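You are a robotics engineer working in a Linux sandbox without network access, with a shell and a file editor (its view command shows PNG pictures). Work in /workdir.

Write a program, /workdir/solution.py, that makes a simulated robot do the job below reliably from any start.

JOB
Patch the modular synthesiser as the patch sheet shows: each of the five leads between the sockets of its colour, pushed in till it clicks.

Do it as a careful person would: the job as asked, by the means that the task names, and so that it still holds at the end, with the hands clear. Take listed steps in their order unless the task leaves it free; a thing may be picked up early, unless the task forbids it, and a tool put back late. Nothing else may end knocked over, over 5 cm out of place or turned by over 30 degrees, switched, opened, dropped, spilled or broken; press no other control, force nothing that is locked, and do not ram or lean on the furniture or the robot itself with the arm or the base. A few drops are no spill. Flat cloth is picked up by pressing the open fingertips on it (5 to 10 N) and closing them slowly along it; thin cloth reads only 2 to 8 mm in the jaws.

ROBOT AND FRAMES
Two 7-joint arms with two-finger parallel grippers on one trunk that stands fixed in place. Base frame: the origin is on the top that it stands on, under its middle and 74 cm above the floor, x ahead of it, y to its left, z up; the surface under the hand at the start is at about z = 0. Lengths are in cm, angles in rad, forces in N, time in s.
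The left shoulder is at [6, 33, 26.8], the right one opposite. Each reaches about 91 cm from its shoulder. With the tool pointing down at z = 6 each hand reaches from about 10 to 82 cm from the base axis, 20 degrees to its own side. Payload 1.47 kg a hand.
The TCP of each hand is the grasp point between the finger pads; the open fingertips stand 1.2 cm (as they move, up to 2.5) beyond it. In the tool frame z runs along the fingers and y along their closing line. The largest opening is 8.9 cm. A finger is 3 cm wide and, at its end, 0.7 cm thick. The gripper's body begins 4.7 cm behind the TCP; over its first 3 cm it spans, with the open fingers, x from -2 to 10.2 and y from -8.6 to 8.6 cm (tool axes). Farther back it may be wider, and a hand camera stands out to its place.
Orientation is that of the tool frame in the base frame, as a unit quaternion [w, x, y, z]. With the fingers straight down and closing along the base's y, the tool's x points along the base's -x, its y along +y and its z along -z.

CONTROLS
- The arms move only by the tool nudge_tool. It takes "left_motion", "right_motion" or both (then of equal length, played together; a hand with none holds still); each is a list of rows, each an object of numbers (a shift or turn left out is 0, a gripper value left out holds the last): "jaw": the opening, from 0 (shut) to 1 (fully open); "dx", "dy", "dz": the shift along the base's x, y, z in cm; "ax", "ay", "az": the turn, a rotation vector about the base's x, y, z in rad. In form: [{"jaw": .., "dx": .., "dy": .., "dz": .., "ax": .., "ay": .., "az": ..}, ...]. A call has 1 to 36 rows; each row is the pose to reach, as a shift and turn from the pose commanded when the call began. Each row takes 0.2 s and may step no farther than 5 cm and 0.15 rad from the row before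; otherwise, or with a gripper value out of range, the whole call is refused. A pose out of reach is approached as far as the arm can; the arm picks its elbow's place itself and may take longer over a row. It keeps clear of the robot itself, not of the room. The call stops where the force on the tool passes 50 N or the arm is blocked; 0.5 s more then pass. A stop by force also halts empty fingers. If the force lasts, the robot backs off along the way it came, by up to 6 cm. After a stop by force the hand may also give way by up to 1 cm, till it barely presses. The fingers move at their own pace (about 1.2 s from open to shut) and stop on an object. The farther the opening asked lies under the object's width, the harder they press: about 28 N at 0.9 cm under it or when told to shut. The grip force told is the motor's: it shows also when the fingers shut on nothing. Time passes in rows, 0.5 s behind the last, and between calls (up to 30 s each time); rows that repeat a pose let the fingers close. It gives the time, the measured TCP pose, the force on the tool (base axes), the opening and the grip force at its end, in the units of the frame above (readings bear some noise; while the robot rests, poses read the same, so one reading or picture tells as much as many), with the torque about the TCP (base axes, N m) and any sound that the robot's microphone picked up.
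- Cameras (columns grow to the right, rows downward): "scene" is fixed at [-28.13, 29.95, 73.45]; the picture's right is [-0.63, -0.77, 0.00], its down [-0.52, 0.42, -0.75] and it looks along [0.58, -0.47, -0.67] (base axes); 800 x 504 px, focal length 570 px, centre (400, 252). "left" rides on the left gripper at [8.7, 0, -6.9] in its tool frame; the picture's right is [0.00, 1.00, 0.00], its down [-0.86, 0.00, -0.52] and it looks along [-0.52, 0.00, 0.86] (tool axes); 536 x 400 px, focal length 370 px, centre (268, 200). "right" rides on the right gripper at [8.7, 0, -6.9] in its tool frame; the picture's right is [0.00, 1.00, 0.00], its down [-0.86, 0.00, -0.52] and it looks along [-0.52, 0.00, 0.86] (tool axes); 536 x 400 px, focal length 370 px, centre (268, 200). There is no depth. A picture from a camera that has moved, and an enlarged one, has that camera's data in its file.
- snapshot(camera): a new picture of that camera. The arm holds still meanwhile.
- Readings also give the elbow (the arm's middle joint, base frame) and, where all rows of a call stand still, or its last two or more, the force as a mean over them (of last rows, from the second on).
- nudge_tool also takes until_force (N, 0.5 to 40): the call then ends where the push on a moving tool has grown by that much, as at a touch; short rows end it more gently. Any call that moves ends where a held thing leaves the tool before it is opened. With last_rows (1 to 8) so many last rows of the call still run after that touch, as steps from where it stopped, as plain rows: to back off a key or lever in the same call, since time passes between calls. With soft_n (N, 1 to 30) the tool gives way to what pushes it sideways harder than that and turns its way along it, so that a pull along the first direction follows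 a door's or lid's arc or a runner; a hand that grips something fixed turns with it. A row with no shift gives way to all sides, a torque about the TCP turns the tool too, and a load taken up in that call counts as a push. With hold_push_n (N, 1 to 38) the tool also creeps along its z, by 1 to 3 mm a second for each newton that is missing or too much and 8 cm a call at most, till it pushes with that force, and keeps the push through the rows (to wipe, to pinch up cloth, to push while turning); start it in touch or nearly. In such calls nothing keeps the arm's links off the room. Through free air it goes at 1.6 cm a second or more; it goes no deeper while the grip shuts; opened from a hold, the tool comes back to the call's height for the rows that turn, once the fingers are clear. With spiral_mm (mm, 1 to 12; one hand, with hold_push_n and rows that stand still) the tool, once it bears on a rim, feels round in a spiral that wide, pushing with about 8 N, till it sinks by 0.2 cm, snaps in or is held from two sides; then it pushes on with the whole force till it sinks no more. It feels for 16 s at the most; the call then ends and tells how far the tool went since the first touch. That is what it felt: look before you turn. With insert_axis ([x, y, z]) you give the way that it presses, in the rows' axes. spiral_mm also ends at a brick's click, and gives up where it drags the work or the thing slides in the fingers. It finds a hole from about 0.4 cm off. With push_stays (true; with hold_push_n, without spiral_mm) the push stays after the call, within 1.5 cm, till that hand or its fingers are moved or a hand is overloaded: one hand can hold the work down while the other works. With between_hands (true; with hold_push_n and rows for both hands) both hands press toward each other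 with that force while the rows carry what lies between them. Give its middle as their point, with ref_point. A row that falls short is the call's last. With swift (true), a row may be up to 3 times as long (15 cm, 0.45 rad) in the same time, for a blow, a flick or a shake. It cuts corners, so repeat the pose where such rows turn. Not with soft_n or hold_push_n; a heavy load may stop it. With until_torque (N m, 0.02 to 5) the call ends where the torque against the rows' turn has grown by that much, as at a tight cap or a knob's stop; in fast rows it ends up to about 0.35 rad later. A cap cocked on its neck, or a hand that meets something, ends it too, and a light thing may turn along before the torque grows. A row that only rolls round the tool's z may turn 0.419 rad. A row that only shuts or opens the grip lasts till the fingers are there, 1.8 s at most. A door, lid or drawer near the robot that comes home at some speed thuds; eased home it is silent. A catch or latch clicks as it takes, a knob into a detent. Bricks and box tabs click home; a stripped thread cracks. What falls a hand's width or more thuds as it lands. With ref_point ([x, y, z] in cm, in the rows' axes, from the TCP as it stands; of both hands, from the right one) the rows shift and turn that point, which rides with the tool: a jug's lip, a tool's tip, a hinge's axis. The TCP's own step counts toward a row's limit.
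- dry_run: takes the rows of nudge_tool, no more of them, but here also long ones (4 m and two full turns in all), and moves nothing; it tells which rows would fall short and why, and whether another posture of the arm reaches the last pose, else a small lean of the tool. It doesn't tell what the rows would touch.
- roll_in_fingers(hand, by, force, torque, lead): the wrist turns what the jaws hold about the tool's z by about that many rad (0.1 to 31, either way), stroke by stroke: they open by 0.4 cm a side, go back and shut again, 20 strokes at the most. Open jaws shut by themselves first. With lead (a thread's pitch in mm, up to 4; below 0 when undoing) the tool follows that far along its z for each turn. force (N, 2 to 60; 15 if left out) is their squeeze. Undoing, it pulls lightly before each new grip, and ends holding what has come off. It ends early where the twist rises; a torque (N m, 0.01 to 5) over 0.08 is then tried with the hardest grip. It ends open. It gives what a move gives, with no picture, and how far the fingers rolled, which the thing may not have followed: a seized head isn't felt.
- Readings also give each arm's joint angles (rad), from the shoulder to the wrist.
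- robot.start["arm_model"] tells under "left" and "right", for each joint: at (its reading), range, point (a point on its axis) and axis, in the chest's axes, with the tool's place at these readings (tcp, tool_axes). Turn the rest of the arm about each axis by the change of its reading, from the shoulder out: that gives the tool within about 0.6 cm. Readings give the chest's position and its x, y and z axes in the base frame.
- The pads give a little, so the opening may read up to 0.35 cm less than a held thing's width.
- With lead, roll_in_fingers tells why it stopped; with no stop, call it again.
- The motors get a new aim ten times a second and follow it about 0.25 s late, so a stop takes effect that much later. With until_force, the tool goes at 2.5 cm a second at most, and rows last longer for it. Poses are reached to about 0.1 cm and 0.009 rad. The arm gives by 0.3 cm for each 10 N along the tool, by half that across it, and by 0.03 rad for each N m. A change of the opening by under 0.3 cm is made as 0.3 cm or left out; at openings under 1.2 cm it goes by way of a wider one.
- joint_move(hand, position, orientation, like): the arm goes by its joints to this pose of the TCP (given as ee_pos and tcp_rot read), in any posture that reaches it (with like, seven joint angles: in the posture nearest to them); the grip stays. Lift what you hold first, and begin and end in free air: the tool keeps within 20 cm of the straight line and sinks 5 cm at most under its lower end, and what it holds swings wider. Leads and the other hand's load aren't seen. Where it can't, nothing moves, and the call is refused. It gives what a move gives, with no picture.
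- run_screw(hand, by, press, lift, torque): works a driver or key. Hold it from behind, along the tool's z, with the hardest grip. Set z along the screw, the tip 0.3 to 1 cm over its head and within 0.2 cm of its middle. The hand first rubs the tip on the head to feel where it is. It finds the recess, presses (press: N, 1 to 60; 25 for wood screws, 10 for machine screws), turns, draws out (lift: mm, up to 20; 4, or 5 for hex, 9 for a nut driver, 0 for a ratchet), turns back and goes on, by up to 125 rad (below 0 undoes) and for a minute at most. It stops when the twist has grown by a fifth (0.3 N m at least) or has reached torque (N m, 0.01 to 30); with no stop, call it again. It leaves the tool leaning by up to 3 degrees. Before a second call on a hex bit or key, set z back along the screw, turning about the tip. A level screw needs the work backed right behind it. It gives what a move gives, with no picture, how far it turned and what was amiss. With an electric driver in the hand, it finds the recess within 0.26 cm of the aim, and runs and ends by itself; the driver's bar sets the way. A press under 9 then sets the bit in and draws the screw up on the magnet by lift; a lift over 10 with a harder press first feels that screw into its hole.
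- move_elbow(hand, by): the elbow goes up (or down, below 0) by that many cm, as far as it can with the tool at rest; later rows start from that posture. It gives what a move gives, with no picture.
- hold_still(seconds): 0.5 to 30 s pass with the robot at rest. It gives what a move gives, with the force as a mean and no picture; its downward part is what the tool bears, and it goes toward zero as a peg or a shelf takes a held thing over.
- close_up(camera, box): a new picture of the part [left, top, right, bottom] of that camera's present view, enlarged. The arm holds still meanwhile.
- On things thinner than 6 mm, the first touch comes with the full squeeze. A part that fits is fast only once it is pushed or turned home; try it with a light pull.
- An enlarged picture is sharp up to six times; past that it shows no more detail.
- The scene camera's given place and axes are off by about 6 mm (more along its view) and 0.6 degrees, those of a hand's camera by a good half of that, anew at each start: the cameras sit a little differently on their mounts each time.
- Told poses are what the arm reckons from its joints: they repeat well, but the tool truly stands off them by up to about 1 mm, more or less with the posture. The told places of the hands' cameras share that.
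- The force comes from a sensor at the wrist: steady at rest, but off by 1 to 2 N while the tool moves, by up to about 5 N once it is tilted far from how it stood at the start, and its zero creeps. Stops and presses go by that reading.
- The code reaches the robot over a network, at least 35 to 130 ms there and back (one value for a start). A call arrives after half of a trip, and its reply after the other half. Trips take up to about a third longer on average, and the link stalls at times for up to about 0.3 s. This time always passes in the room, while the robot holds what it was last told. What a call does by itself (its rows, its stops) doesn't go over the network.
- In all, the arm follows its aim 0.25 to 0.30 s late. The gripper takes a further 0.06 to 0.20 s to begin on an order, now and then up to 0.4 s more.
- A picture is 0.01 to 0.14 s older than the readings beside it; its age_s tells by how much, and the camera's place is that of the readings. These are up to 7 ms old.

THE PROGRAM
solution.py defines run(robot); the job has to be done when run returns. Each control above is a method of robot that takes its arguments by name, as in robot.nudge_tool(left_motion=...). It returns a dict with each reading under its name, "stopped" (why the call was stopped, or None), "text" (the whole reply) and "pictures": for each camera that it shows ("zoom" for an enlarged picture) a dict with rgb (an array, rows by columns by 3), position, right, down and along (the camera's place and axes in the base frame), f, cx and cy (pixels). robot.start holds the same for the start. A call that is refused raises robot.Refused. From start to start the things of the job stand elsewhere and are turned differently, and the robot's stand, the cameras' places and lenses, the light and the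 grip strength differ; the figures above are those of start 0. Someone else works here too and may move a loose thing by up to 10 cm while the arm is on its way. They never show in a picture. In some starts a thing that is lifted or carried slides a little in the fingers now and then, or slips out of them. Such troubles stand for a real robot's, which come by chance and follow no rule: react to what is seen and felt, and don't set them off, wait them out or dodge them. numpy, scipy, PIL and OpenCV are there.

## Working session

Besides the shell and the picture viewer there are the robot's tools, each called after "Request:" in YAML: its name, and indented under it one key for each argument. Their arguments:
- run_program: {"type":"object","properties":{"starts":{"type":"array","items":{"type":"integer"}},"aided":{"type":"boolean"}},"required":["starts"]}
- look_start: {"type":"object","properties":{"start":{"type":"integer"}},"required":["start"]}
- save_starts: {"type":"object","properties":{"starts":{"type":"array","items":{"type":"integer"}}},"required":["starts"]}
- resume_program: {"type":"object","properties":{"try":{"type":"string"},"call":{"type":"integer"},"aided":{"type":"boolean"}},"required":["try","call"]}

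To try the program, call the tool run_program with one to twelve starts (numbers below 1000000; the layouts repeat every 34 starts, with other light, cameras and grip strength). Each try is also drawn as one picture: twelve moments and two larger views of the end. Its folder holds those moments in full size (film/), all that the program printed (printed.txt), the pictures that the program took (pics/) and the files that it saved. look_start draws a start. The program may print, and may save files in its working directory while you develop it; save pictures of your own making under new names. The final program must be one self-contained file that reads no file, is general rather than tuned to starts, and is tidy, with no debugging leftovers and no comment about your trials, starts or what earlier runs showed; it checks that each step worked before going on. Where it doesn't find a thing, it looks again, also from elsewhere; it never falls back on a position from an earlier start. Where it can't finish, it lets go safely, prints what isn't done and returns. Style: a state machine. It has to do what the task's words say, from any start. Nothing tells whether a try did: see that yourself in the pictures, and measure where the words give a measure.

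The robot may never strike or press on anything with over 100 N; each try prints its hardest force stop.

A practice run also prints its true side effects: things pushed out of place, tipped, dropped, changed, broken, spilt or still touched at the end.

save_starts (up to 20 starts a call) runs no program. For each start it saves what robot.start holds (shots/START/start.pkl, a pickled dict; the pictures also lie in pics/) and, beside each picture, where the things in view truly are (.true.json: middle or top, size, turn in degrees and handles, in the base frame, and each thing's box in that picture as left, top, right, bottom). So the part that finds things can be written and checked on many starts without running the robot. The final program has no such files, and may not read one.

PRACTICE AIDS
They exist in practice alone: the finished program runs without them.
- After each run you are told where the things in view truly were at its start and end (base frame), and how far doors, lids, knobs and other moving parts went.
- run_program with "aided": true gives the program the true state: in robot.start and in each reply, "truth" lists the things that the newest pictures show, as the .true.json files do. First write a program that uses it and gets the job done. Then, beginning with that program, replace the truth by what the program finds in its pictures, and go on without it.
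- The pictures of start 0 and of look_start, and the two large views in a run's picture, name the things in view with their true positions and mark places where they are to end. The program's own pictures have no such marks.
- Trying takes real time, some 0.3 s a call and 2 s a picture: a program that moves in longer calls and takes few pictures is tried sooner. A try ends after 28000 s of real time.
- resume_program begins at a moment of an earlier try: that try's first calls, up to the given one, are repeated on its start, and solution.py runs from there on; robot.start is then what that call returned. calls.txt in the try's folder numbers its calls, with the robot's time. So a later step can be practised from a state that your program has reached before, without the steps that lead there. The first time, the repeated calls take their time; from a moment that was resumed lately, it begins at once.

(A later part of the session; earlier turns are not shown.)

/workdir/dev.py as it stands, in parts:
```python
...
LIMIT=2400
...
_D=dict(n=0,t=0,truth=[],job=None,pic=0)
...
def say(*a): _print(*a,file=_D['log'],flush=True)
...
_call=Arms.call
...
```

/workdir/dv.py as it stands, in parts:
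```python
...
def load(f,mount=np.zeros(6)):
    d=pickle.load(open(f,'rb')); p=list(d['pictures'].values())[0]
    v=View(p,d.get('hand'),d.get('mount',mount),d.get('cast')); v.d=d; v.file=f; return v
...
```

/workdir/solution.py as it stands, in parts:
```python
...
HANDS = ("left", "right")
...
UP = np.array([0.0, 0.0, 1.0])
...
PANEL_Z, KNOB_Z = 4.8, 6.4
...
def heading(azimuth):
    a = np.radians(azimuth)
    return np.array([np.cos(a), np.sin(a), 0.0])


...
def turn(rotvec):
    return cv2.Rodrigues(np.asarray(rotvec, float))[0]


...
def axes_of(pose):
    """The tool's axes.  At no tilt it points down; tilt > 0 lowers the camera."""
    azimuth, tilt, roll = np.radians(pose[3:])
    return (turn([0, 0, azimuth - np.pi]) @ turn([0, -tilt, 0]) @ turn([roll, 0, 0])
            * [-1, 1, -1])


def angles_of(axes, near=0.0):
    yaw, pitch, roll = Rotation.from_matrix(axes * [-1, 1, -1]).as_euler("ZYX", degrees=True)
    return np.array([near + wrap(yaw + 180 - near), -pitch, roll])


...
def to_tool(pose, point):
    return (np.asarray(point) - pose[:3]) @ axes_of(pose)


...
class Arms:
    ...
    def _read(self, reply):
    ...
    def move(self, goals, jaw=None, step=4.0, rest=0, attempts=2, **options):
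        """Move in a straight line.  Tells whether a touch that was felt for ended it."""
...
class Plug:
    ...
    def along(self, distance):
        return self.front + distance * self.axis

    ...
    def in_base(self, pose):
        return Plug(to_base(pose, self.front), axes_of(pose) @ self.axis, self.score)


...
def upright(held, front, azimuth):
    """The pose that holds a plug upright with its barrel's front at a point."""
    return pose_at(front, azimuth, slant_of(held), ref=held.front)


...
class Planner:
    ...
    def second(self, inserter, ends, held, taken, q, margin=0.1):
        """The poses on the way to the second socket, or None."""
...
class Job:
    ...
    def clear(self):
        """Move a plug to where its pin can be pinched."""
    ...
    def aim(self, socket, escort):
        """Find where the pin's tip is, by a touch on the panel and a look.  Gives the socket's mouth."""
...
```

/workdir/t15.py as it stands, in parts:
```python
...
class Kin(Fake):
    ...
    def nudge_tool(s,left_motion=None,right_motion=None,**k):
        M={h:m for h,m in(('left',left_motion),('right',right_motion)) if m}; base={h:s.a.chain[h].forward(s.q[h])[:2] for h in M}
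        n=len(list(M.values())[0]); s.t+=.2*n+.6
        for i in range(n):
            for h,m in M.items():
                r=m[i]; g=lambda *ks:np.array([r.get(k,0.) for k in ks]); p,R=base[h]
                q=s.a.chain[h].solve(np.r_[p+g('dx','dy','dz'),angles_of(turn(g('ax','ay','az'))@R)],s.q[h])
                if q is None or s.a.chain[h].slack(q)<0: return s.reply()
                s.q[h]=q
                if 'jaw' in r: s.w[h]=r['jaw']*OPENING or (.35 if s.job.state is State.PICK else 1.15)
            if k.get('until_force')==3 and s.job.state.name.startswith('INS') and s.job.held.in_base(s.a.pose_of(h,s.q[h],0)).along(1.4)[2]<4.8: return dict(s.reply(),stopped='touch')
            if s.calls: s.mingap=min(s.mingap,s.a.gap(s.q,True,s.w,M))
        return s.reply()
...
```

Request:
run_program:
  starts: [21,1,19,0,14,10]
  aided: true

```text
start 21: the program ran to its end; ended at 516 s after 215 calls; force stops 0; side effects: none; picture: runs/022_start21/film.png
truly, at the start (base frame, cm): red mini lead middle [42.3, -34.2, 0.3]; red mini plug middle [33.0, -32.5, 0.6], turned -88.0 degrees; red mini plug middle [33.1, -36.7, 0.6], turned -88.0 degrees; yellow mini lead middle [40.1, 14.3, 0.3]; yellow mini plug middle [31.1, 17.4, 0.6], turned -96.0 degrees; yellow mini plug middle [30.7, 13.2, 0.6], turned -96.0 degrees; green mini lead middle [31.0, -39.7, 0.3]; green mini plug middle [22.3, -43.6, 0.6], turned -53.0 degrees; green mini plug middle [24.9, -46.9, 0.6], turned -53.0 degrees; blue mini lead middle [20.7, 21.8, 0.3]; blue mini plug middle [12.2, 26.1, 0.6], turned -104.0 degrees; blue mini plug middle [11.2, 22.0, 0.6], turned -104.0 degrees; white mini lead middle [41.9, 30.9, 0.3]; white mini plug middle [34.0,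 36.1, 0.6], turned -111.0 degrees; white mini plug middle [32.5, 32.2, 0.6], turned -111.0 degrees; patch sheet middle [44.0, -9.7, 14.7], turned -92.0 degrees
truly, at the end (base frame, cm): red mini lead middle [31.6, 7.2, 10.9]; red mini plug middle [37.7, 5.4, 1.3], turned -114.0 degrees; red mini plug middle [27.7, 1.6, 6.5], turned -154.0 degrees; yellow mini lead middle [40.1, 14.3, 0.3]; yellow mini plug middle [31.1, 17.4, 0.6], turned -96.0 degrees; yellow mini plug middle [30.7, 13.2, 0.6], turned -96.0 degrees; green mini lead middle [31.0, -39.7, 0.3]; green mini plug middle [22.3, -43.6, 0.6], turned -53.0 degrees; green mini plug middle [24.9, -46.9, 0.6], turned -53.0 degrees; blue mini lead middle [20.7, 21.8, 0.3]; blue mini plug middle [12.2, 26.1, 0.6], turned -104.0 degrees; blue mini plug middle [11.2, 22.0, 0.6], turned -104.0 degrees; white mini lead middle [41.9, 30.9, 0.3]; white mini plug middle [34.0, 36.1, 0.6], turned -111.0 degrees; white mini plug middle [32.5, 32.2, 0.6], turned -111.0 degrees; brown diffuser block middle [23.8, -73.4, 5.0], turned -91.0 degrees
truly, parts that move: noise knob turns from 0 (shut) to 300 (open) degrees: 0 at the start, 0 to 0 on the way, 0 at the end; envelope knob turns from 0 (shut) to 300 (open) degrees: 70 at the start, 70 to 70 on the way, 70 at the end; oscillator knob turns from 0 (shut) to 300 (open) degrees: 150 at the start, 150 to 150 on the way, 150 at the end; sequencer knob turns from 0 (shut) to 300 (open) degrees: 190 at the start, 190 to 190 on the way, 190 at the end; clock knob turns from 0 (shut) to 300 (open) degrees: 110 at the start, 110 to 110 on the way, 110 at the end; filter knob turns from 0 (shut) to 300 (open) degrees: 220 at the start, 220 to 220 on the way, 220 at the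 end
END 0 troubles 6

start 1: the program ran to its end; ended at 757 s after 264 calls; force stops 1, the hardest at 50 N; side effects: mini red b is still touched; mini red lead is still touched; picture: runs/022_start1/film.png
truly, at the start (base frame, cm): red mini lead middle [28.4, -29.1, 0.3]; red mini plug middle [18.9, -29.3, 0.6], turned -76.0 degrees; red mini plug middle [19.9, -33.4, 0.6], turned -76.0 degrees; yellow mini lead middle [32.8, 12.3, 0.3]; green mini lead middle [43.0, -49.0, 0.3]; green mini plug middle [34.2, -45.4, 0.6], turned -99.0 degrees; green mini plug middle [33.6, -49.6, 0.6], turned -99.0 degrees; blue mini lead middle [21.9, 21.8, 0.3]; white mini lead middle [40.7, 30.4, 0.3]; white mini plug middle [33.6, 36.6, 0.6], turned -119.0 degrees; white mini plug middle [31.6, 33.0, 0.6], turned -119.0 degrees; patch sheet middle [43.8, -13.7, 14.7], turned -89.0 degrees; filter knob middle [30.6, -15.9, 5.5], turned to 220.0 degrees (shut 0.0, open 300.0); noise knob middle [30.6, -20.9, 5.5], turned to 0.0 degrees (shut 0.0, open 300.0); envelope knob middle [30.6, -10.9, 5.5], turned to 70.0 degrees (shut 0.0, open 300.0); oscillator knob middle [30.6, -5.9, 5.5], turned to 150.0 degrees (shut 0.0, open 300.0)
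truly, at the end (base frame, cm): red mini lead middle [28.2, 1.5, 14.6]; red mini plug middle [26.5, 4.1, 5.7], turned -154.0 degrees; red mini plug middle [26.5, -0.9, 6.1], turned -24.0 degrees; yellow mini lead middle [32.8, 12.3, 0.3]; yellow mini plug middle [23.7, 15.1, 0.6], turned -94.0 degrees; green mini lead middle [43.0, -49.0, 0.3]; green mini plug middle [34.2, -45.4, 0.6], turned -99.0 degrees; green mini plug middle [33.6, -49.6, 0.6], turned -99.0 degrees; blue mini lead middle [21.9, 21.8, 0.3]; blue mini plug middle [12.5, 21.0, 0.6], turned -72.0 degrees; blue mini plug middle [13.8, 17.0, 0.6], turned -72.0 degrees; white mini lead middle [40.7, 30.4, 0.3]; sequencer knob middle [30.5, -0.9, 5.5], turned to 190.0 degrees (shut 0.0, open 300.0); oscillator knob middle [30.6, -5.9, 5.5], turned to 150.0 degrees (shut 0.0, open 300.0); clock knob middle [30.5, 4.1, 5.5], turned to 110.0 degrees (shut 0.0, open 300.0); modular synthesiser middle [26.2, -8.4, 2.6], turned -90.0 degrees
truly, parts that move: filter knob turns from 0 (shut) to 300 (open) degrees: 220 at the start, 220 to 220 on the way, 220 at the end; noise knob turns from 0 (shut) to 300 (open) degrees: 0 at the start, 0 to 0 on the way, 0 at the end; envelope knob turns from 0 (shut) to 300 (open) degrees: 70 at the start, 70 to 70 on the way, 70 at the end; oscillator knob turns from 0 (shut) to 300 (open) degrees: 150 at the start, 150 to 150 on the way, 150 at the end; clock knob turns from 0 (shut) to 300 (open) degrees: 110 at the start, 110 to 110 on the way, 110 at the end; sequencer knob turns from 0 (shut) to 300 (open) degrees: 190 at the start, 190 to 190 on the way, 190 at the end
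END 1 troubles 6

start 19: the program ran to its end; ended at 527 s after 214 calls; force stops 0; side effects: none; picture: runs/022_start19/film.png
truly, at the start (base frame, cm): red mini lead middle [39.2, -21.5, 0.3]; red mini plug middle [31.7, -15.7, 0.6], turned -115.0 degrees; red mini plug middle [29.9, -19.4, 0.6], turned -115.0 degrees; yellow mini lead middle [28.0, 30.8, 0.3]; yellow mini plug middle [19.6, 35.1, 0.6], turned -104.0 degrees; yellow mini plug middle [18.5, 31.0, 0.6], turned -104.0 degrees; green mini lead middle [19.4, -24.4, 0.3]; green mini plug middle [11.7, -18.8, 0.6], turned -114.0 degrees; green mini plug middle [10.1, -22.6, 0.6], turned -114.0 degrees; blue mini lead middle [36.1, 45.1, 0.3]; blue mini plug middle [26.9, 42.6, 0.6], turned -62.0 degrees; blue mini plug middle [28.9, 38.9, 0.6], turned -62.0 degrees; white mini lead middle [39.1, 53.8, 0.3]; white mini plug middle [29.6, 54.2, 0.6], turned -80.0 degrees; white mini plug middle [30.4, 50.1, 0.6], turned -80.0 degrees; patch sheet middle [43.5, 7.8, 14.7], turned -87.0 degrees
truly, at the end (base frame, cm): red mini lead middle [21.8, 15.3, 10.9]; red mini plug middle [25.0, 22.0, 6.4], turned -135.0 degrees; red mini plug middle [14.3, 17.0, 1.8], turned -94.0 degrees; yellow mini lead middle [28.0, 30.8, 0.3]; yellow mini plug middle [19.6, 35.1, 0.6], turned -104.0 degrees; yellow mini plug middle [18.5, 31.0, 0.6], turned -104.0 degrees; green mini lead middle [19.4, -24.4, 0.3]; green mini plug middle [11.7, -18.8, 0.6], turned -114.0 degrees; green mini plug middle [10.1, -22.6, 0.6], turned -114.0 degrees; blue mini lead middle [36.1, 45.1, 0.3]; blue mini plug middle [26.9, 42.6, 0.6], turned -62.0 degrees; blue mini plug middle [28.9, 38.9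, 0.6], turned -62.0 degrees; white mini lead middle [39.1, 53.8, 0.3]; white mini plug middle [29.6, 54.2, 0.6], turned -80.0 degrees; white mini plug middle [30.4, 50.1, 0.6], turned -80.0 degrees; brown diffuser block middle [23.8, -53.4, 5.0], turned -91.0 degrees
truly, parts that move: noise knob turns from 0 (shut) to 300 (open) degrees: 0 at the start, 0 to 0 on the way, 0 at the end; clock knob turns from 0 (shut) to 300 (open) degrees: 110 at the start, 110 to 110 on the way, 110 at the end; oscillator knob turns from 0 (shut) to 300 (open) degrees: 150 at the start, 150 to 150 on the way, 150 at the end; envelope knob turns from 0 (shut) to 300 (open) degrees: 70 at the start, 70 to 70 on the way, 70 at the end; sequencer knob turns from 0 (shut) to 300 (open) degrees: 190 at the start, 190 to 190 on the way, 190 at the end; filter knob turns from 0 (shut) to 300 (open) degrees: 220 at the start, 220 to 220 on the way, 220 at the end
END 0 troubles 6

start 0: the program ran to its end; ended at 894 s after 311 calls; force stops 0; side effects: mini yellow a is still touched; mini yellow b is still touched; mini yellow lead is still touched; picture: runs/022_start0/film.png
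truly, at the start (base frame, cm): red mini lead middle [40.2, -46.9, 0.3]; red mini plug middle [31.2, -43.9, 0.6], turned -96.0 degrees; red mini plug middle [30.8, -48.1, 0.6], turned -96.0 degrees; yellow mini lead middle [24.3, 4.6, 0.6]; yellow mini plug middle [15.0, 3.6, 0.7], turned -68.0 degrees; yellow mini plug middle [16.2, -0.7, 0.6], turned -67.0 degrees; green mini lead middle [22.5, -45.3, 0.3]; blue mini lead middle [18.4, 6.8, 0.4]; blue mini plug middle [9.6, 9.8, 0.6], turned -99.0 degrees; blue mini plug middle [8.9, 5.7, 0.6], turned -99.0 degrees; white mini lead middle [27.2, 4.2, 0.3]; white mini plug middle [22.1, 12.1, 0.6], turned -129.0 degrees; white mini plug middle [18.2, 8.3, 0.6], turned -128.0 degrees; patch sheet middle [44.1, -20.0, 14.7], turned -89.0 degrees; clock knob middle [26.0, -7.4, 5.5], turned to 110.0 degrees (shut 0.0, open 300.0); sequencer knob middle [26.9, -12.4, 5.5], turned to 190.0 degrees (shut 0.0, open 300.0)
truly, at the end (base frame, cm): red mini lead middle [22.0, -10.1, 14.9]; red mini plug middle [22.9, -13.0, 5.7], turned 34.0 degrees; red mini plug middle [22.1, -8.1, 5.7], turned -159.0 degrees; yellow mini lead middle [22.3, -17.7, 21.4]; yellow mini plug middle [23.7, -18.0, 6.1], turned 43.0 degrees; yellow mini plug middle [23.8, -9.2, 31.1], turned 180.0 degrees; green mini lead middle [22.5, -45.3, 0.3]; blue mini lead middle [18.5, 6.9, 0.4]; blue mini plug middle [9.6, 9.8, 0.6], turned -99.0 degrees; blue mini plug middle [9.0, 5.7, 0.6], turned -97.0 degrees; white mini lead middle [27.2, 4.2, 0.3]; white mini plug middle [22.1, 12.1, 0.6], turned -129.0 degrees; white mini plug middle [18.2, 8.3, 0.6], turned -127.0 degrees; oscillator knob middle [27.7, -17.3, 5.5], turned to 150.0 degrees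 (shut 0.0, open 300.0); modular synthesiser middle [23.8, -20.5, 2.6], turned -80.0 degrees; envelope knob middle [28.5, -22.2, 5.5], turned to 70.0 degrees (shut 0.0, open 300.0)
truly, parts that move: clock knob turns from 0 (shut) to 300 (open) degrees: 110 at the start, 110 to 110 on the way, 110 at the end; sequencer knob turns from 0 (shut) to 300 (open) degrees: 190 at the start, 190 to 190 on the way, 190 at the end; noise knob turns from 0 (shut) to 300 (open) degrees: 0 at the start, 0 to 0 on the way, 0 at the end; filter knob turns from 0 (shut) to 300 (open) degrees: 220 at the start, 220 to 220 on the way, 220 at the end; envelope knob turns from 0 (shut) to 300 (open) degrees: 70 at the start, 70 to 70 on the way, 70 at the end; oscillator knob turns from 0 (shut) to 300 (open) degrees: 150 at the start, 150 to 150 on the way, 150 at the end
END 2 troubles 6

start 14: the program ran to its end; ended at 746 s after 316 calls; force stops 0; side effects: mini yellow a is still touched; mini red lead is still touched; mini yellow lead is still touched; picture: runs/022_start14/film.png
truly, at the start (base frame, cm): red mini lead middle [34.8, -35.5, 0.3]; red mini plug middle [26.7, -30.6, 0.6], turned -109.0 degrees; red mini plug middle [25.4, -34.5, 0.6], turned -109.0 degrees; green mini lead middle [41.7, -47.9, 0.3]; green mini plug middle [33.6, -42.9, 0.6], turned -109.0 degrees; green mini plug middle [32.2, -46.8, 0.6], turned -109.0 degrees; blue mini lead middle [34.3, 27.9, 0.3]; blue mini plug middle [25.4, 24.7, 0.6], turned -58.0 degrees; blue mini plug middle [27.6, 21.2, 0.6], turned -58.0 degrees; white mini lead middle [28.3, 38.6, 0.3]; patch sheet middle [43.4, -11.0, 14.7], turned -90.0 degrees; noise knob middle [31.8, -21.6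, 5.5], turned to 0.0 degrees (shut 0.0, open 300.0); filter knob middle [31.2, -16.7, 5.5], turned to 220.0 degrees (shut 0.0, open 300.0); envelope knob middle [30.7, -11.7, 5.5], turned to 70.0 degrees (shut 0.0, open 300.0); oscillator knob middle [30.1, -6.7, 5.5], turned to 150.0 degrees (shut 0.0, open 300.0); modular synthesiser middle [26.0, -9.7, 2.6], turned -83.0 degrees
truly, at the end (base frame, cm): red mini lead middle [22.2, -1.0, 9.0]; red mini plug middle [25.5, -2.2, 5.7], turned 75.0 degrees; red mini plug middle [24.9, 2.7, 5.7], turned -161.0 degrees; yellow mini lead middle [24.7, -4.8, 15.0]; yellow mini plug middle [20.6, -2.8, 6.1], turned -86.0 degrees; yellow mini plug middle [26.1, -7.2, 5.8], turned 22.0 degrees; green mini lead middle [41.7, -47.9, 0.3]; green mini plug middle [33.6, -42.9, 0.6], turned -109.0 degrees; green mini plug middle [32.2, -46.8, 0.6], turned -109.0 degrees; blue mini lead middle [34.3, 27.9, 0.3]; white mini lead middle [28.3, 38.6, 0.3]; white mini plug middle [19.8, 34.3, 0.6], turned -50.0 degrees; white mini plug middle [22.5, 31.1, 0.6], turned -50.0 degrees; sequencer knob middle [29.5, -1.8, 5.5], turned to 190.0 degrees (shut 0.0, open 300.0); modular synthesiser middle [26.0, -9.7, 2.6], turned -83.0 degrees; clock knob middle [28.9, 3.2, 5.5], turned to 110.0 degrees (shut 0.0, open 300.0)
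truly, parts that move: noise knob turns from 0 (shut) to 300 (open) degrees: 0 at the start, 0 to 0 on the way, 0 at the end; filter knob turns from 0 (shut) to 300 (open) degrees: 220 at the start, 220 to 220 on the way, 220 at the end; envelope knob turns from 0 (shut) to 300 (open) degrees: 70 at the start, 70 to 70 on the way, 70 at the end; oscillator knob turns from 0 (shut) to 300 (open) degrees: 150 at the start, 150 to 150 on the way, 150 at the end; sequencer knob turns from 0 (shut) to 300 (open) degrees: 190 at the start, 190 to 190 on the way, 190 at the end; clock knob turns from 0 (shut) to 300 (open) degrees: 110 at the start, 110 to 110 on the way, 110 at the end
END 3 troubles 6

start 10: the program ran to its end; ended at 820 s after 318 calls; force stops 0; side effects: mini white b is still touched; mini white a is still touched; mini white lead is still touched; picture: runs/022_start10/film.png
truly, at the start (base frame, cm): red mini lead middle [27.4, -34.6, 0.3]; red mini plug middle [18.7, -30.7, 0.6], turned -102.0 degrees; red mini plug middle [17.9, -34.8, 0.6], turned -102.0 degrees; yellow mini lead middle [43.7, 10.5, 0.3]; yellow mini plug middle [37.0, 13.6, 0.6], turned -129.0 degrees; yellow mini plug middle [34.3, 10.4, 0.6], turned -129.0 degrees; green mini lead middle [22.8, -46.5, 0.3]; blue mini lead middle [23.1, 22.0, 0.3]; blue mini plug middle [13.9, 19.7, 0.6], turned -63.0 degrees; blue mini plug middle [15.8, 16.0, 0.6], turned -63.0 degrees; white mini lead middle [39.1, 26.8, 0.3]; white mini plug middle [31.0, 31.8, 0.6], turned -109.0 degrees; white mini plug middle [29.6, 27.8, 0.6], turned -109.0 degrees; patch sheet middle [44.3, -12.2, 14.7], turned -91.0 degrees; filter knob middle [29.4, -18.7, 5.5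], turned to 220.0 degrees (shut 0.0, open 300.0); noise knob middle [29.2, -23.7, 5.5], turned to 0.0 degrees (shut 0.0, open 300.0)
truly, at the end (base frame, cm): red mini lead middle [27.3, -1.1, 14.7]; red mini plug middle [26.4, 1.6, 5.7], turned -136.0 degrees; red mini plug middle [26.2, -3.4, 5.7], turned 14.0 degrees; yellow mini lead middle [43.7, 10.5, 0.3]; yellow mini plug middle [37.0, 13.6, 0.6], turned -129.0 degrees; yellow mini plug middle [34.3, 10.4, 0.6], turned -129.0 degrees; blue mini lead middle [23.1, 22.0, 0.3]; blue mini plug middle [13.9, 19.7, 0.6], turned -63.0 degrees; blue mini plug middle [15.8, 16.0, 0.6], turned -63.0 degrees; white mini lead middle [21.9, -16.6, 21.4]; white mini plug middle [20.4, -9.2, 31.3], turned 180.0 degrees; white mini plug middle [20.5, -18.2, 6.1], turned 62.0 degrees; filter knob middle [29.4, -18.6, 5.5], turned to 220.0 degrees (shut 0.0, open 300.0); envelope knob middle [29.7, -13.6, 5.5], turned to 70.0 degrees (shut 0.0, open 300.0); modular synthesiser middle [25.4, -10.9, 2.6], turned -93.0 degrees; oscillator knob middle [29.9, -8.6, 5.5], turned to 150.0 degrees (shut 0.0, open 300.0)
truly, parts that move: filter knob turns from 0 (shut) to 300 (open) degrees: 220 at the start, 220 to 220 on the way, 220 at the end; noise knob turns from 0 (shut) to 300 (open) degrees: 0 at the start, 0 to 0 on the way, 0 at the end; oscillator knob turns from 0 (shut) to 300 (open) degrees: 150 at the start, 150 to 150 on the way, 150 at the end; sequencer knob turns from 0 (shut) to 300 (open) degrees: 190 at the start, 190 to 190 on the way, 190 at the end; envelope knob turns from 0 (shut) to 300 (open) degrees: 70 at the start, 70 to 70 on the way, 70 at the end; clock knob turns from 0 (shut) to 300 (open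) degrees: 110 at the start, 110 to 110 on the way, 110 at the end
END 2 troubles 6
```

```bash
cd /workdir; cat > lg.sh <<'E'
# usage: lg.sh run [from [count]]
grep -v "refine_lying\|plug_in_air\|^CHOOSE\|^RECOVER" runs/$1/log.txt | sed 's/stopped in row [0-9]* (\w* hand): //; s/the force on the tool changed by as much as[^[]*/TOUCH /; s/it sank and bears again[^[]*/SANK /; s/the force on the tool passed its limit/LIMIT/' | cut -c1-150 | tail -n +${2:-3} | head -${3:-40}
E
for s in 21 19; do echo == $s; bash lg.sh 022_start$s 3 26; done; echo == 1;  bash lg.sh 022_start1 3 26; echo == 0; bash lg.sh 022_start0 3 42
```

```text
== 21
PICK #47 t=83 real=109 red right (0, 0)
CATCH #59 t=116 real=148 red right 
INSERT_FIRST #75 t=138 real=176 red right 
   #80 TOUCH [] [('left', [26.28, 2.99, 9.55], [0.2, 0.3, 1.0], 1.24)]
   #82 held_plug 0.95 [-0.52 -0.02  3.9 ] [ 0.36 -0.01  0.93] err [-0.13  0.05  0.01] tilt 3/1
   #84 SANK [] [('left', [27.53, 3.59, 8.48], [-0.8, 0.3, 1.9], 1.16)]
   #85  [] [('left', [27.56, 3.58, 8.45], [2.1, -2.1, 8.8], 1.16)]
   #90  [] [('left', [27.61, 2.05, 8.32], [-1.9, 2.4, 9.6], 1.16)]
   #94  [] [('left', [27.55, 2.0, 7.92], [3.3, 4.6, 8.6], 1.16)]
!! INSERT_FIRST: the red plug does not click in
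INSERT_FIRST #98 t=226 real=362 red right 
   #103 TOUCH [] [('left', [26.23, 2.2, 8.92], [0.0, -0.2, 0.4], 1.16)]
   #105 held_plug 0.83 [0.14 0.01 2.78] [0.25 0.01 0.97] err [-0.1   0.08  0.02] tilt 0/0
   #107 SANK [] [('left', [27.61, 2.05, 7.97], [-0.5, -0.9, 0.7], 1.16)]
   #111  [] [('left', [27.59, 2.02, 8.27], [-4.3, 3.0, 8.5], 1.16)]
   #115  [] [('left', [27.61, 2.06, 7.97], [-5.5, 2.7, 8.3], 1.16)]
   #119  [] [('left', [27.59, 2.01, 7.98], [-3.3, 2.5, 7.6], 1.16)]
!! INSERT_FIRST: the red plug does not click in
INSERT_FIRST #123 t=317 real=606 red right 
   #128 TOUCH [] [('left', [26.23, 2.2, 8.94], [-0.2, 0.2, 0.7], 1.16)]
   #130 held_plug 0.83 [ 0.16 -0.    2.79] [ 0.26 -0.    0.97] err [-0.09  0.05 -0.04] tilt 0/1
   #132 SANK [] [('left', [27.71, 2.15, 7.97], [-0.3, -0.6, 0.8], 1.16)]
   #136  [] [('left', [27.62, 2.09, 8.3], [-0.8, 1.7, 6.2], 1.16)]
   #140  [] [('left', [27.52, 2.03, 7.98], [1.7, 1.5, 8.2], 1.16)]
   #144  [] [('left', [27.54, 2.09, 7.87], [3.3, 2.4, 8.3], 1.16)]
!! INSERT_FIRST: the red plug does not click in
== 19
PICK #45 t=81 real=97 red right (0, 0)
CATCH #58 t=115 real=133 red right 
INSERT_FIRST #73 t=140 real=163 red right 
   #78 TOUCH [] [('left', [24.01, 23.62, 9.77], [-0.3, -0.3, 1.2], 1.22)]
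   #80 held_plug 0.86 [-0.66 -0.03  4.19] [0.41 0.   0.91] err [-0.06  0.01  0.03] tilt 0/1
   #82  [] [('left', [25.63, 24.21, 8.55], [1.2, -1.0, 7.9], 1.15)]
   #83  [] [('left', [25.64, 24.21, 8.47], [2.3, -2.3, 9.0], 1.15)]
   #88  [] [('left', [25.22, 22.74, 8.33], [-4.3, 4.9, 10.4], 1.15)]
   #92  [] [('left', [25.15, 22.6, 7.99], [-2.3, 2.8, 9.2], 1.15)]
!! INSERT_FIRST: the red plug does not click in
INSERT_FIRST #96 t=237 real=362 red right 
   #101 TOUCH [] [('left', [23.75, 22.77, 8.98], [0.0, 0.2, 0.7], 1.15)]
   #103 held_plug 0.73 [ 0.22 -0.01  2.82] [ 0.26 -0.    0.97] err [ 0.03  0.04 -0.01] tilt 0/1
   #105 SANK [] [('left', [25.18, 22.56, 8.06], [0.7, 0.5, 1.0], 1.15)]
   #109  [] [('left', [25.2, 22.67, 8.27], [-0.4, 4.9, 7.5], 1.15)]
   #113  [] [('left', [25.07, 22.56, 7.98], [5.8, 2.5, 6.9], 1.15)]
   #118  [] [('left', [25.23, 22.75, 8.16], [-4.5, -1.7, 11.2], 1.15)]
!! INSERT_FIRST: the red plug does not click in
INSERT_FIRST #122 t=326 real=581 red right 
   #127 TOUCH [] [('left', [23.78, 22.95, 9.15], [-0.3, 0.0, 0.9], 1.15)]
   #129 held_plug 0.72 [ 0.16 -0.04  3.01] [ 0.26 -0.    0.97] err [ 0.06  0.   -0.07] tilt 0/0
   #131 SANK [] [('left', [25.28, 22.83, 8.18], [0.1, -0.7, 1.7], 1.15)]
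   #132  [] [('left', [25.29, 22.83, 8.16], [-2.8, -3.3, 9.0], 1.15)]
   #136  [] [('left', [25.22, 22.85, 7.96], [2.3, -0.4, 8.7], 1.15)]
   #140  [] [('left', [25.15, 22.72, 7.91], [4.1, -1.6, 6.1], 1.15)]
!! INSERT_FIRST: the red plug does not click in
== 1
CLEAR #47 t=82 real=109 red right (0, -25)
PICK #62 t=112 real=142 red right (0, 0)
CATCH #74 t=143 real=175 red right 
INSERT_FIRST #89 t=163 real=203 red right 
   #94 TOUCH [] [('left', [25.23, 5.34, 9.45], [-1.3, -0.4, 0.4], 1.23)]
   #96 held_plug 0.90 [-0.12 -0.01  3.6 ] [ 0.41 -0.    0.91] err [-0.15 -0.02  0.09] tilt 0/1
   #98 LIMIT at 50  ['heard: snap'] [('left', [26.69, 5.66, 7.77], [-1.2, -0.6, 0.3], 1.16)]
TAKE #102 t=198 real=268 red right 
INSERT_SECOND #118 t=222 real=302 red right 
   #123 TOUCH [] [('left', [25.26, -1.7, 9.04], [0.2, -0.6, 0.3], 1.16)]
   #125 held_plug 0.76 [0.21 0.03 2.89] [ 0.26 -0.    0.96] err [ 0.15 -0.02 -0.02] tilt 0/1
   #127 SANK [] [('left', [26.67, -1.66, 8.11], [0.0, -0.8, 1.1], 1.16)]
   #131  [] [('left', [26.54, -1.68, 8.21], [1.6, 0.1, 7.9], 1.2)]
   #135  [] [('left', [26.54, -1.57, 7.88], [6.4, 3.4, 8.1], 1.2)]
   #140  [] [('left', [26.6, -1.71, 8.23], [-0.3, 0.6, 8.7], 1.23)]
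!! INSERT_SECOND: the red plug does not click in
INSERT_SECOND #144 t=314 real=499 red right 
   #149 TOUCH [] [('left', [25.21, -1.69, 9.23], [0.4, -0.1, 0.6], 1.23)]
   #151 held_plug 0.79 [ 0.13 -0.    3.1 ] [0.25 0.   0.97] err [ 0.15 -0.   -0.02] tilt 0/0
   #153 SANK [] [('left', [26.65, -1.58, 8.27], [0.3, -0.5, 0.3], 1.2)]
   #154  [] [('left', [26.63, -1.62, 8.19], [-1.3, 0.4, 9.0], 1.2)]
   #158  [] [('left', [26.55, -1.53, 7.85], [3.3, -0.7, 5.2], 1.2)]
   #162  [] [('left', [26.57, -1.54, 7.88], [6.1, 1.7, 7.1], 1.23)]
!! INSERT_SECOND: the red plug does not click in
INSERT_SECOND #166 t=400 real=707 red right 
   #171 TOUCH [] [('left', [25.21, -1.53, 8.87], [0.7, -0.5, 0.2], 1.23)]
== 0
   #39 joint_move was refused: it found no way there; nothing moved {'like': [0.65, -0.19, 0.7, 2.16, -0.27, 0.69, 0.75]} {'left': [1.27, -0.47, 0.04,
   #40 joint_move was refused: it found no way there; nothing moved {'like': [2.14, -0.18, -0.7, 2.13, -0.62, 0.79, 1.0]} {'left': [1.27, -0.47, 0.04,
   [ 23.67 -20.52   0.  ] 9.326006136782885 {('yellow', 'blue'), ('yellow', 'white'), ('blue', 'white')} {'red': [([30.0, -48.0], 'green'), ([30.0, -4
CLEAR #48 t=83 real=108 red right (0, 0)
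PICK #63 t=112 real=140 red right (0, 0)
CATCH #75 t=143 real=174 red right 
INSERT_FIRST #91 t=165 real=203 red right 
   #96 TOUCH [] [('left', [20.65, -6.89, 9.54], [0.2, 0.0, 0.7], 1.25)]
   #98 held_plug 0.85 [-0.27 -0.09  3.77] [ 0.41 -0.    0.91] err [-0.04 -0.08 -0.04] tilt 0/1
   #100  [] [('left', [22.07, -6.15, 8.34], [-1.4, -1.1, 7.5], 1.17)]
   #101  [] [('left', [22.07, -6.15, 8.3], [-0.1, -1.3, 9.7], 1.17)]
   #106  [] [('left', [22.08, -7.46, 8.3], [4.6, 2.0, 7.8], 1.17)]
   #111  [] [('left', [22.1, -7.56, 8.25], [2.3, 4.9, 8.4], 1.17)]
!! INSERT_FIRST: the red plug does not click in
INSERT_FIRST #115 t=262 real=416 red right 
   #120 TOUCH [] [('left', [20.69, -7.7, 9.21], [0.3, -0.2, 0.9], 1.17)]
   #122 held_plug 0.77 [ 0.16 -0.06  3.07] [0.25 0.   0.97] err [-0.02 -0.   -0.01] tilt 0/1
   #124 SANK ['heard: snap'] [('left', [22.08, -7.46, 7.82], [0.1, -0.7, 1.1], 1.17)]
TAKE #128 t=299 real=516 red right 
INSERT_SECOND #144 t=324 real=562 red right 
   #149 TOUCH [] [('left', [21.65, -13.83, 9.23], [0.1, 0.2, 1.0], 1.17)]
   #151 held_plug 0.81 [ 0.17 -0.01  3.09] [0.26 0.   0.97] err [ 0.07  0.01 -0.03] tilt 0/0
   #153  [] [('left', [23.02, -13.64, 8.21], [-0.4, -1.6, 6.8], 1.17)]
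   #154  [] [('left', [23.01, -13.63, 8.21], [0.8, -2.8, 7.6], 1.17)]
   #159  [] [('left', [23.0, -13.77, 8.28], [2.2, -0.4, 6.1], 1.2)]
   #163  [] [('left', [22.98, -13.54, 7.84], [6.3, 1.2, 6.5], 1.2)]
!! INSERT_SECOND: the red plug does not click in
INSERT_SECOND #167 t=422 real=775 red right 
   #172 TOUCH [] [('left', [21.63, -13.76, 8.82], [0.0, -0.2, 0.4], 1.2)]
   #174 held_plug 0.80 [0.14 0.03 2.67] [0.26 0.   0.97] err [-0.03 -0.04  0.01] tilt 0/0
   #176  [] [('left', [23.01, -13.48, 7.82], [-2.9, -14.2, 4.3], 1.17)]
   #181  [] [('left', [23.01, -13.79, 8.19], [1.7, 0.2, 8.3], 1.2)]
   #186  [] [('left', [22.98, -13.72, 8.28], [4.0, 0.5, 6.6], 1.2)]
   #191  [] [('left', [23.0, -13.71, 8.28], [2.7, 0.5, 6.2], 1.2)]
!! INSERT_SECOND: the red plug does not click in
INSERT_SECOND #195 t=524 real=1018 red right 
   #200 TOUCH [] [('left', [21.62, -13.95, 9.27], [0.0, -0.2, 0.8], 1.2)]
   #202 held_plug 0.77 [0.16 0.04 3.14] [0.25 0.   0.97] err [0.04 0.06 0.  ] tilt 0/1
   #204 SANK ['heard: snap'] [('left', [23.03, -13.69, 7.84], [-0.1, -0.7, 0.6], 1.17)]
PICK #208 t=560 real=1098 yellow left (9, 0)
CATCH #223 t=596 real=1137 yellow left 
INSERT_FIRST #238 t=620 real=1175 yellow left 
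```

```bash
cd /workdir && cat > x3.py <<'E'

def run(robot):
    _D['log']=open('log.txt','w'); t0=_D['t0']=time.time()
    j,_D['n']=pickle.load(open('/workdir/runs/019_start1/job120.pk','rb')); j.arms.robot=robot; j.arms._read(robot.start); _D['job']=j
    A=j.arms; h=j.inserter; sock=j.ends[1]; A.refused={h:[] for h in HANDS}
    def depth(): return PANEL_Z-j.held.in_base(A.pose[h]).along(1.4)[2]
    def raw(tag,rows,**k):
        r=_call(A,'nudge_tool',**{h+'_motion':rows},**k)
        say('  ',tag,[l[-95:] for l in r['text'].split('\n') if not l.startswith(('left_','right_','chest','time','stops so')) and 'allow a turn' not in l],A.pose[h].round(2),A.force[h],'depth %.2f t%.1f'%(depth(),r['time']))
    def show(tag=''):
        r=_call(A,'snapshot',camera=h); p=A.pose[h]
        for t in r['truth']:
            if t['name']=='red mini plug' and np.linalg.norm(t['centre']-p[:3])<4.4: say('     plug',t['centre'],t['tilt'],'in hand',to_tool(p,t['centre']))
    try:
        poses=j.plan.second(h,j.ends,j.held,j.seated,A.q)
        for p in poses[:2]: A.move({h:p},step=2)
        az=A.pose[h][3]
        mouth=j.aim(sock,{}); say('mouth',mouth); show()
        def down(n,**k): raw('down%s'%k,[dict(dz=-.1*i) for i in range(1,n)],**k)
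        def spiral(F,mm=4): raw('spiral%d'%F,[{}]*5,hold_push_n=F,spiral_mm=mm,insert_axis=[0,0,-1])
        for off,lean,kA,kC in TRIALS:
            say('TRIAL',off,lean)
            ax=turn(np.radians(lean[0])*heading(az-90)+np.radians(lean[1])*heading(az))@axes_of(upright(j.held,mouth,az))
            tip=mouth+off[0]*heading(az)+off[1]*heading(az-90)+.25*UP
            pose=np.r_[tip-ax@j.held.along(1.4),angles_of(ax,az)]
            A.move({h:pose},step=.5,rest=1); A.sounds.clear()
            down(16,**kA)
            if depth()<.6: spiral(10)
            if depth()>.4 and 'snap' not in A.sounds: down(21,**kC)
            raw('up',[dict(dz=.5*i) for i in range(1,7)]); show()
        say('real',time.time()-t0)
    except Exception: say(traceback.format_exc()[-900:])
P=dict(until_force=5); S=dict(until_force=5,soft_n=1); C=dict(until_force=26); CS=dict(until_force=26,soft_n=3)
TRIALS=[((0,0),(0,0),P,C),((0,0),(0,0),S,CS),((.12,0),(0,0),P,C),((.12,0),(0,0),S,CS),((-.12,0),(0,0),S,C),((0,.12),(0,0),S,CS),((-.22,0),(0,0),S,CS),((.22,0),(0,0),P,C),
 ((0,0),(3,0),S,CS),((0,0),(-4,0),S,CS),((0,0),(-4,0),P,C),((0,0),(7,0),S,CS)]
E
cat src/[a-z]_*.py dev.py x3.py > solution.py
```

```text
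(no output)
```

Request:
resume_program:
  try: "019_start1"
  call: 120
  aided: true

```text
start 1: the program ran to its end; ended at 474 s after 79 calls; force stops 0; side effects: mini red b is still touched; picture: runs/023_start1/film.png
truly, at the start (base frame, cm): red mini lead middle [28.4, -29.1, 0.3]; red mini plug middle [18.9, -29.3, 0.6], turned -76.0 degrees; red mini plug middle [19.9, -33.4, 0.6], turned -76.0 degrees; yellow mini lead middle [32.8, 12.3, 0.3]; green mini lead middle [43.0, -49.0, 0.3]; green mini plug middle [34.2, -45.4, 0.6], turned -99.0 degrees; green mini plug middle [33.6, -49.6, 0.6], turned -99.0 degrees; blue mini lead middle [21.9, 21.8, 0.3]; white mini lead middle [40.7, 30.4, 0.3]; white mini plug middle [33.6, 36.6, 0.6], turned -119.0 degrees; white mini plug middle [31.6, 33.0, 0.6], turned -119.0 degrees; patch sheet middle [43.8, -13.7, 14.7], turned -89.0 degrees; filter knob middle [30.6, -15.9, 5.5], turned to 220.0 degrees (shut 0.0, open 300.0); noise knob middle [30.6, -20.9, 5.5], turned to 0.0 degrees (shut 0.0, open 300.0); envelope knob middle [30.6, -10.9, 5.5], turned to 70.0 degrees (shut 0.0, open 300.0); oscillator knob middle [30.6, -5.9, 5.5], turned to 150.0 degrees (shut 0.0, open 300.0)
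truly, at the end (base frame, cm): red mini lead middle [27.9, 4.1, 16.0]; red mini plug middle [26.4, 4.2, 5.7], turned -154.0 degrees; red mini plug middle [26.7, -0.7, 9.4], turned 22.0 degrees; yellow mini lead middle [32.8, 12.3, 0.3]; yellow mini plug middle [23.7, 15.1, 0.6], turned -94.0 degrees; green mini lead middle [43.0, -49.0, 0.3]; green mini plug middle [34.2, -45.4, 0.6], turned -99.0 degrees; green mini plug middle [33.6, -49.6, 0.6], turned -99.0 degrees; blue mini lead middle [21.9, 21.8, 0.3]; blue mini plug middle [12.5, 21.0, 0.6], turned -72.0 degrees; blue mini plug middle [13.8, 17.0, 0.6], turned -72.0 degrees; white mini lead middle [40.7, 30.4, 0.3]; white mini plug middle [33.6, 36.6, 0.6], turned -119.0 degrees; white mini plug middle [31.6, 33.0, 0.6], turned -119.0 degrees; sequencer knob middle [30.4, -0.8, 5.5], turned to 190.0 degrees (shut 0.0, open 300.0); oscillator knob middle [30.4, -5.8, 5.5], turned to 150.0 degrees (shut 0.0, open 300.0)
truly, parts that move: filter knob turns from 0 (shut) to 300 (open) degrees: 220 at the start, 220 to 220 on the way, 220 at the end; noise knob turns from 0 (shut) to 300 (open) degrees: 0 at the start, 0 to 0 on the way, 0 at the end; envelope knob turns from 0 (shut) to 300 (open) degrees: 70 at the start, 70 to 70 on the way, 70 at the end; oscillator knob turns from 0 (shut) to 300 (open) degrees: 150 at the start, 150 to 150 on the way, 150 at the end; sequencer knob turns from 0 (shut) to 300 (open) degrees: 190 at the start, 190 to 190 on the way, 190 at the end; clock knob turns from 0 (shut) to 300 (open) degrees: 110 at the start, 110 to 110 on the way, 110 at the end
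```

```bash
cd /workdir; cut -c1-260 runs/023_start1/log.txt | sed "s/the left tool went since the first touch/went/; s/the commanded pose is now the measured one/CMD=MEAS/; s/'until_force'/uf/; s/'soft_n'/soft/" | head -70
```

```text
   #124 stopped in row 17 (left hand): the force on the tool changed by as much as  [] [('left', [25.24, -1.79, 9.12], [0.2, -0.5, 0.5], 1.16)]
   #126 held_plug 0.77 [0.15 0.01 2.98] [ 0.26 -0.    0.97] err [ 0.12  0.03 -0.04] tilt 0/0
mouth [26.55 -0.96  4.8 ]
     plug [26.5, -0.9, 7.3] 0 in hand [-0.18  0.05  2.16]
TRIAL (0, 0) (0, 0)
   down{uf: 5} [" much as was asked; the commanded pose now lies on the row's line, as far along as the tool got"] [ 26.55  -1.6    8.74 269.75  14.78   0.03] [ 0.2 -1.   1. ] depth 0.38 t238.5
   spiral10 ['went: [-0.02, -0.02, -0.94]', 'heard: snap', ' it sank and bears again, or is held from two sides; CMD=MEAS'] [ 26.54  -1.64   7.69 267.4   15.68   0.44] [ 0.1 -1.2  0.7] depth
   up ['heard: pop'] [ 26.52  -1.58  10.68 267.31  15.77   0.54] [ 0.7 -0.6 -0.2] depth -1.57 t258.0
     plug [26.5, -0.8, 8.7] 0 in hand [-0.21  0.04  2.12]
TRIAL (0, 0) (0, 0)
   down{uf: 5, soft: 1} [" much as was asked; the commanded pose now lies on the row's line, as far along as the tool got"] [ 26.54  -1.55   8.91 269.83  15.11   0.02] [ 0.6 -0.1  0. ] depth 0.21 t261.5
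   spiral10 ['went: [0.1, -0.08, -0.45]', ' it sank and bears again, or is held from two sides; CMD=MEAS'] [ 26.62  -1.69   8.16 267.99  16.4    1.44] [-0.3 -0.1  1. ] depth 0.94 t271.2
   down{uf: 26, soft: 3} [" much as was asked; the commanded pose now lies on the row's line, as far along as the tool got"] [ 26.66  -1.82   8.07 267.6   19.01   2.54] [ 0.  -0.1  1. ] depth 0.99 t274.5
   up [] [ 26.67  -1.86  11.04 267.57  19.16   2.71] [ 0.6 -0.3 -0.3] depth -1.98 t276.4
     plug [26.6, -1.0, 9.1] 4 in hand [-0.17  0.01  2.12]
TRIAL (0.12, 0) (0, 0)
   down{uf: 5} [" much as was asked; the commanded pose now lies on the row's line, as far along as the tool got"] [ 26.59  -1.64   9.   269.83  14.95   0.02] [ 0.3 -0.1  0. ] depth 0.12 t280.1
   spiral10 ['went: [-0.06, 0.07, -0.79]', ' it sank and bears again, or is held from two sides; CMD=MEAS'] [ 26.52  -1.6    8.2  269.98  15.45  -0.49] [ 0.9 -0.3  0.6] depth 0.91 t283.3
   down{uf: 26} ['heard: snap', " much as was asked; the commanded pose now lies on the row's line, as far along as the tool got"] [ 26.53  -1.62   7.71 270.    15.69  -0.57] [0.4 0.2 0.8] depth 1.40 t287.1
   up ['heard: pop'] [ 26.47  -1.59  10.69 270.02  15.53  -0.74] [ 0.6 -0.3  0. ] depth -1.58 t289.0
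     plug [26.5, -0.8, 8.7] 1 in hand [-0.23 -0.    2.13]
TRIAL (0.12, 0) (0, 0)
   down{uf: 5, soft: 1} [" much as was asked; the commanded pose now lies on the row's line, as far along as the tool got"] [ 26.61  -1.68   9.03 269.8   15.03   0.27] [0.3 0.1 0.5] depth 0.09 t292.2
   spiral10 ['went: [-0.06, 0.07, -0.82]', ' it sank and bears again, or is held from two sides; CMD=MEAS'] [ 26.57  -1.63   8.18 269.94  15.61  -0.16] [ 0.7 -0.7  0.6] depth 0.93 t295.4
   down{uf: 26, soft: 3} ['heard: snap', " much as was asked; the commanded pose now lies on the row's line, as far along as the tool got"] [ 26.6   -1.76   7.67 269.67  17.9    0.54] [0.5 0.1 0.9] depth 1.41 t299.6
   up ['heard: pop'] [ 26.57  -1.75  10.69 269.65  17.98   0.63] [ 0.3 -0.2 -0.4] depth -1.61 t301.4
     plug [26.5, -0.9, 8.7] 2 in hand [-0.19  0.05  2.16]
TRIAL (-0.12, 0) (0, 0)
   down{uf: 5, soft: 1} [" much as was asked; the commanded pose now lies on the row's line, as far along as the tool got"] [ 26.57  -1.51   8.95 269.83  14.95   0.02] [ 0.3 -1.   0. ] depth 0.17 t304.7
   spiral10 ['went: [-0.01, -0.05, -0.57]'] [ 26.56  -1.62   8.08 268.24  15.68   0.32] [-0.3 -2.1  7.7] depth 1.03 t321.9
   down{uf: 26} ['heard: snap', " much as was asked; the commanded pose now lies on the row's line, as far along as the tool got"] [ 26.55  -1.66   7.69 268.34  16.34   0.16] [-0.1 -0.8  0.5] depth 1.41 t325.7
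   up ['heard: pop'] [ 26.54  -1.65  10.7  268.34  16.34   0.16] [ 1.  -0.2 -0.4] depth -1.60 t327.5
     plug [26.5, -0.9, 8.7] 0 in hand [-0.16  0.06  2.13]
TRIAL (0, 0.12) (0, 0)
   down{uf: 5, soft: 1} [" much as was asked; the commanded pose now lies on the row's line, as far along as the tool got"] [ 26.51  -1.58   8.69 269.88  15.11  -0.31] [ 0.5 -0.1  1.7] depth 0.43 t331.6
   spiral10 ['went: [0.1, -0.03, -0.52]', ' it sank and bears again, or is held from two sides; CMD=MEAS'] [ 26.67  -1.61   8.14 268.53  15.76   1.19] [ 0.  -0.3  1.1] depth 0.97 t341.1
   down{uf: 26, soft: 3} ['heard: snap', " much as was asked; the commanded pose now lies on the row's line, as far along as the tool got"] [ 26.64  -1.75   7.71 268.67  17.88   1.69] [0.6 0.4 0.7] depth 1.37 t345.2
   up ['heard: pop'] [ 26.68  -1.71  10.67 268.49  17.96   1.8 ] [ 0.7 -0.3 -0.3] depth -1.59 t347.1
     plug [26.6, -0.9, 8.7] 2 in hand [-0.16  0.03  2.13]
TRIAL (-0.22, 0) (0, 0)
   down{uf: 5, soft: 1} [" much as was asked; the commanded pose now lies on the row's line, as far along as the tool got"] [ 26.57  -1.5    8.55 269.74  14.54   0.11] [ 0.9 -1.4 -0.4] depth 0.57 t351.4
   spiral10 ['went: [0.06, -0.08, -0.17]', ' it sank and bears again, or is held from two sides; CMD=MEAS'] [ 26.63  -1.64   8.14 268.28  15.91   1.22] [-0.4 -0.1  1.2] depth 0.97 t361.9
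   down{uf: 26, soft: 3} ['heard: snap', " much as was asked; the commanded pose now lies on the row's line, as far along as the tool got"] [ 26.64  -1.76   7.71 268.4   18.13   1.82] [0.  0.1 0.4] depth 1.36 t366.2
   up ['heard: pop'] [ 26.67  -1.75  10.71 268.38  18.37   1.9 ] [ 0.8 -0.3 -0.5] depth -1.64 t368.0
     plug [26.6, -0.9, 8.7] 3 in hand [-0.17  0.02  2.18]
TRIAL (0.22, 0) (0, 0)
   down{uf: 5} [" much as was asked; the commanded pose now lies on the row's line, as far along as the tool got"] [ 26.58  -1.81   9.1  269.82  14.87   0.1 ] [ 0.6 -0.5  0. ] depth 0.02 t371.3
   spiral10 ['went: [0.03, 0.28, -0.89]', ' it sank and bears again, or is held from two sides; CMD=MEAS'] [ 26.61  -1.56   8.21 269.59  15.35   0.63] [ 0.5 -0.9  0.1] depth 0.90 t376.8
   down{uf: 26} ['heard: snap', " much as was asked; the commanded pose now lies on the row's line, as far along as the tool got"] [ 26.6   -1.61   7.68 269.66  15.77   0.7 ] [0.7 0.5 0.7] depth 1.43 t380.8
   up ['heard: pop'] [ 26.59  -1.51  10.65 269.78  15.03   0.44] [ 0.5 -0.3 -0.5] depth -1.53 t382.6
     plug [26.5, -0.8, 8.7] 2 in hand [-0.18  0.08  2.07]
TRIAL (0, 0) (3, 0)
   down{uf: 5, soft: 1} [" much as was asked; the commanded pose now lies on the row's line, as far along as the tool got"] [ 26.58  -1.33   8.66 269.66  12.42   0.12] [0.7 0.1 0.4] depth 0.48 t386.9
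   spiral10 ['went: [-0.07, -0.2, -0.45]'] [ 26.52  -1.55   8.13 269.63  12.75  -0.37] [ 3.4 -2.3  9.6] depth 1.01 t404.1
   down{uf: 26, soft: 3} ['heard: snap', " much as was asked; the commanded pose now lies on the row's line, as far along as the tool got"] [ 26.52  -1.62   7.66 269.47  14.54  -0.34] [0.6 0.1 0.5] depth 1.46 t407.7
   up ['heard: pop'] [ 26.51  -1.64  10.67 269.47  14.54  -0.34] [ 0.7  0.  -0.1] depth -1.55 t409.5
     plug [26.5, -0.9, 8.7] 1 in hand [-0.22  0.03  2.09]
TRIAL (0, 0) (-4, 0)
   down{uf: 5, soft: 1} [" much as was asked; the commanded pose now lies on the row's line, as far along as the tool got"] [ 26.59  -1.89   8.84 269.94  18.88  -0.15] [ 0.3 -1.   0.2] depth 0.23 t412.9
   spiral10 ['went: [0.04, 0.04, -0.31]', ' it sank and bears again, or is held from two sides; CMD=MEAS'] [ 26.59  -1.91   8.26 267.61  19.02   1.06] [-0.1 -0.9  0.3] depth 0.80 t423.4
   down{uf: 26, soft: 3} [" much as was asked; the commanded pose now lies on the row's line, as far along as the tool got"] [ 26.63  -2.04   8.19 267.43  21.33   1.8 ] [0.7 0.3 0.9] depth 0.83 t426.7
   up [] [ 26.64  -2.02  11.2  267.43  21.33   1.8 ] [ 1.1 -0.5 -0.4] depth -2.18 t428.5
     plug [26.6, -1.1, 9.4] 6 in hand [-0.2   0.02  2.01]
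TRIAL (0, 0) (-4, 0)
   down{uf: 5} [" much as was asked; the commanded pose now lies on the row's line, as far along as the tool got"] [ 26.56  -1.91   8.63 269.92  19.04   0.01] [0.7 0.  1. ] depth 0.43 t433.0
   spiral10 ['went: [0.05, 0.01, -0.31]', ' it sank and bears again, or is held from two sides; CMD=MEAS'] [ 26.6   -1.91   8.21 267.87  19.28   0.94] [ 0.4 -0.2  0.3] depth 0.85 t443.0
   down{uf: 26} [" much as was asked; the commanded pose now lies on the row's line, as far along as the tool got"] [ 26.61  -1.94   8.18 267.75  19.61   1.13] [0.8 0.7 1.1] depth 0.87 t445.9
   up [] [ 26.6   -1.92  11.19 267.8   19.38   0.87] [ 0.7 -0.3 -0.2] depth -2.13 t447.7
     plug [26.6, -1.0, 9.3] 4 in hand [-0.24  0.    2.09]
TRIAL (0, 0) (7, 0)
```

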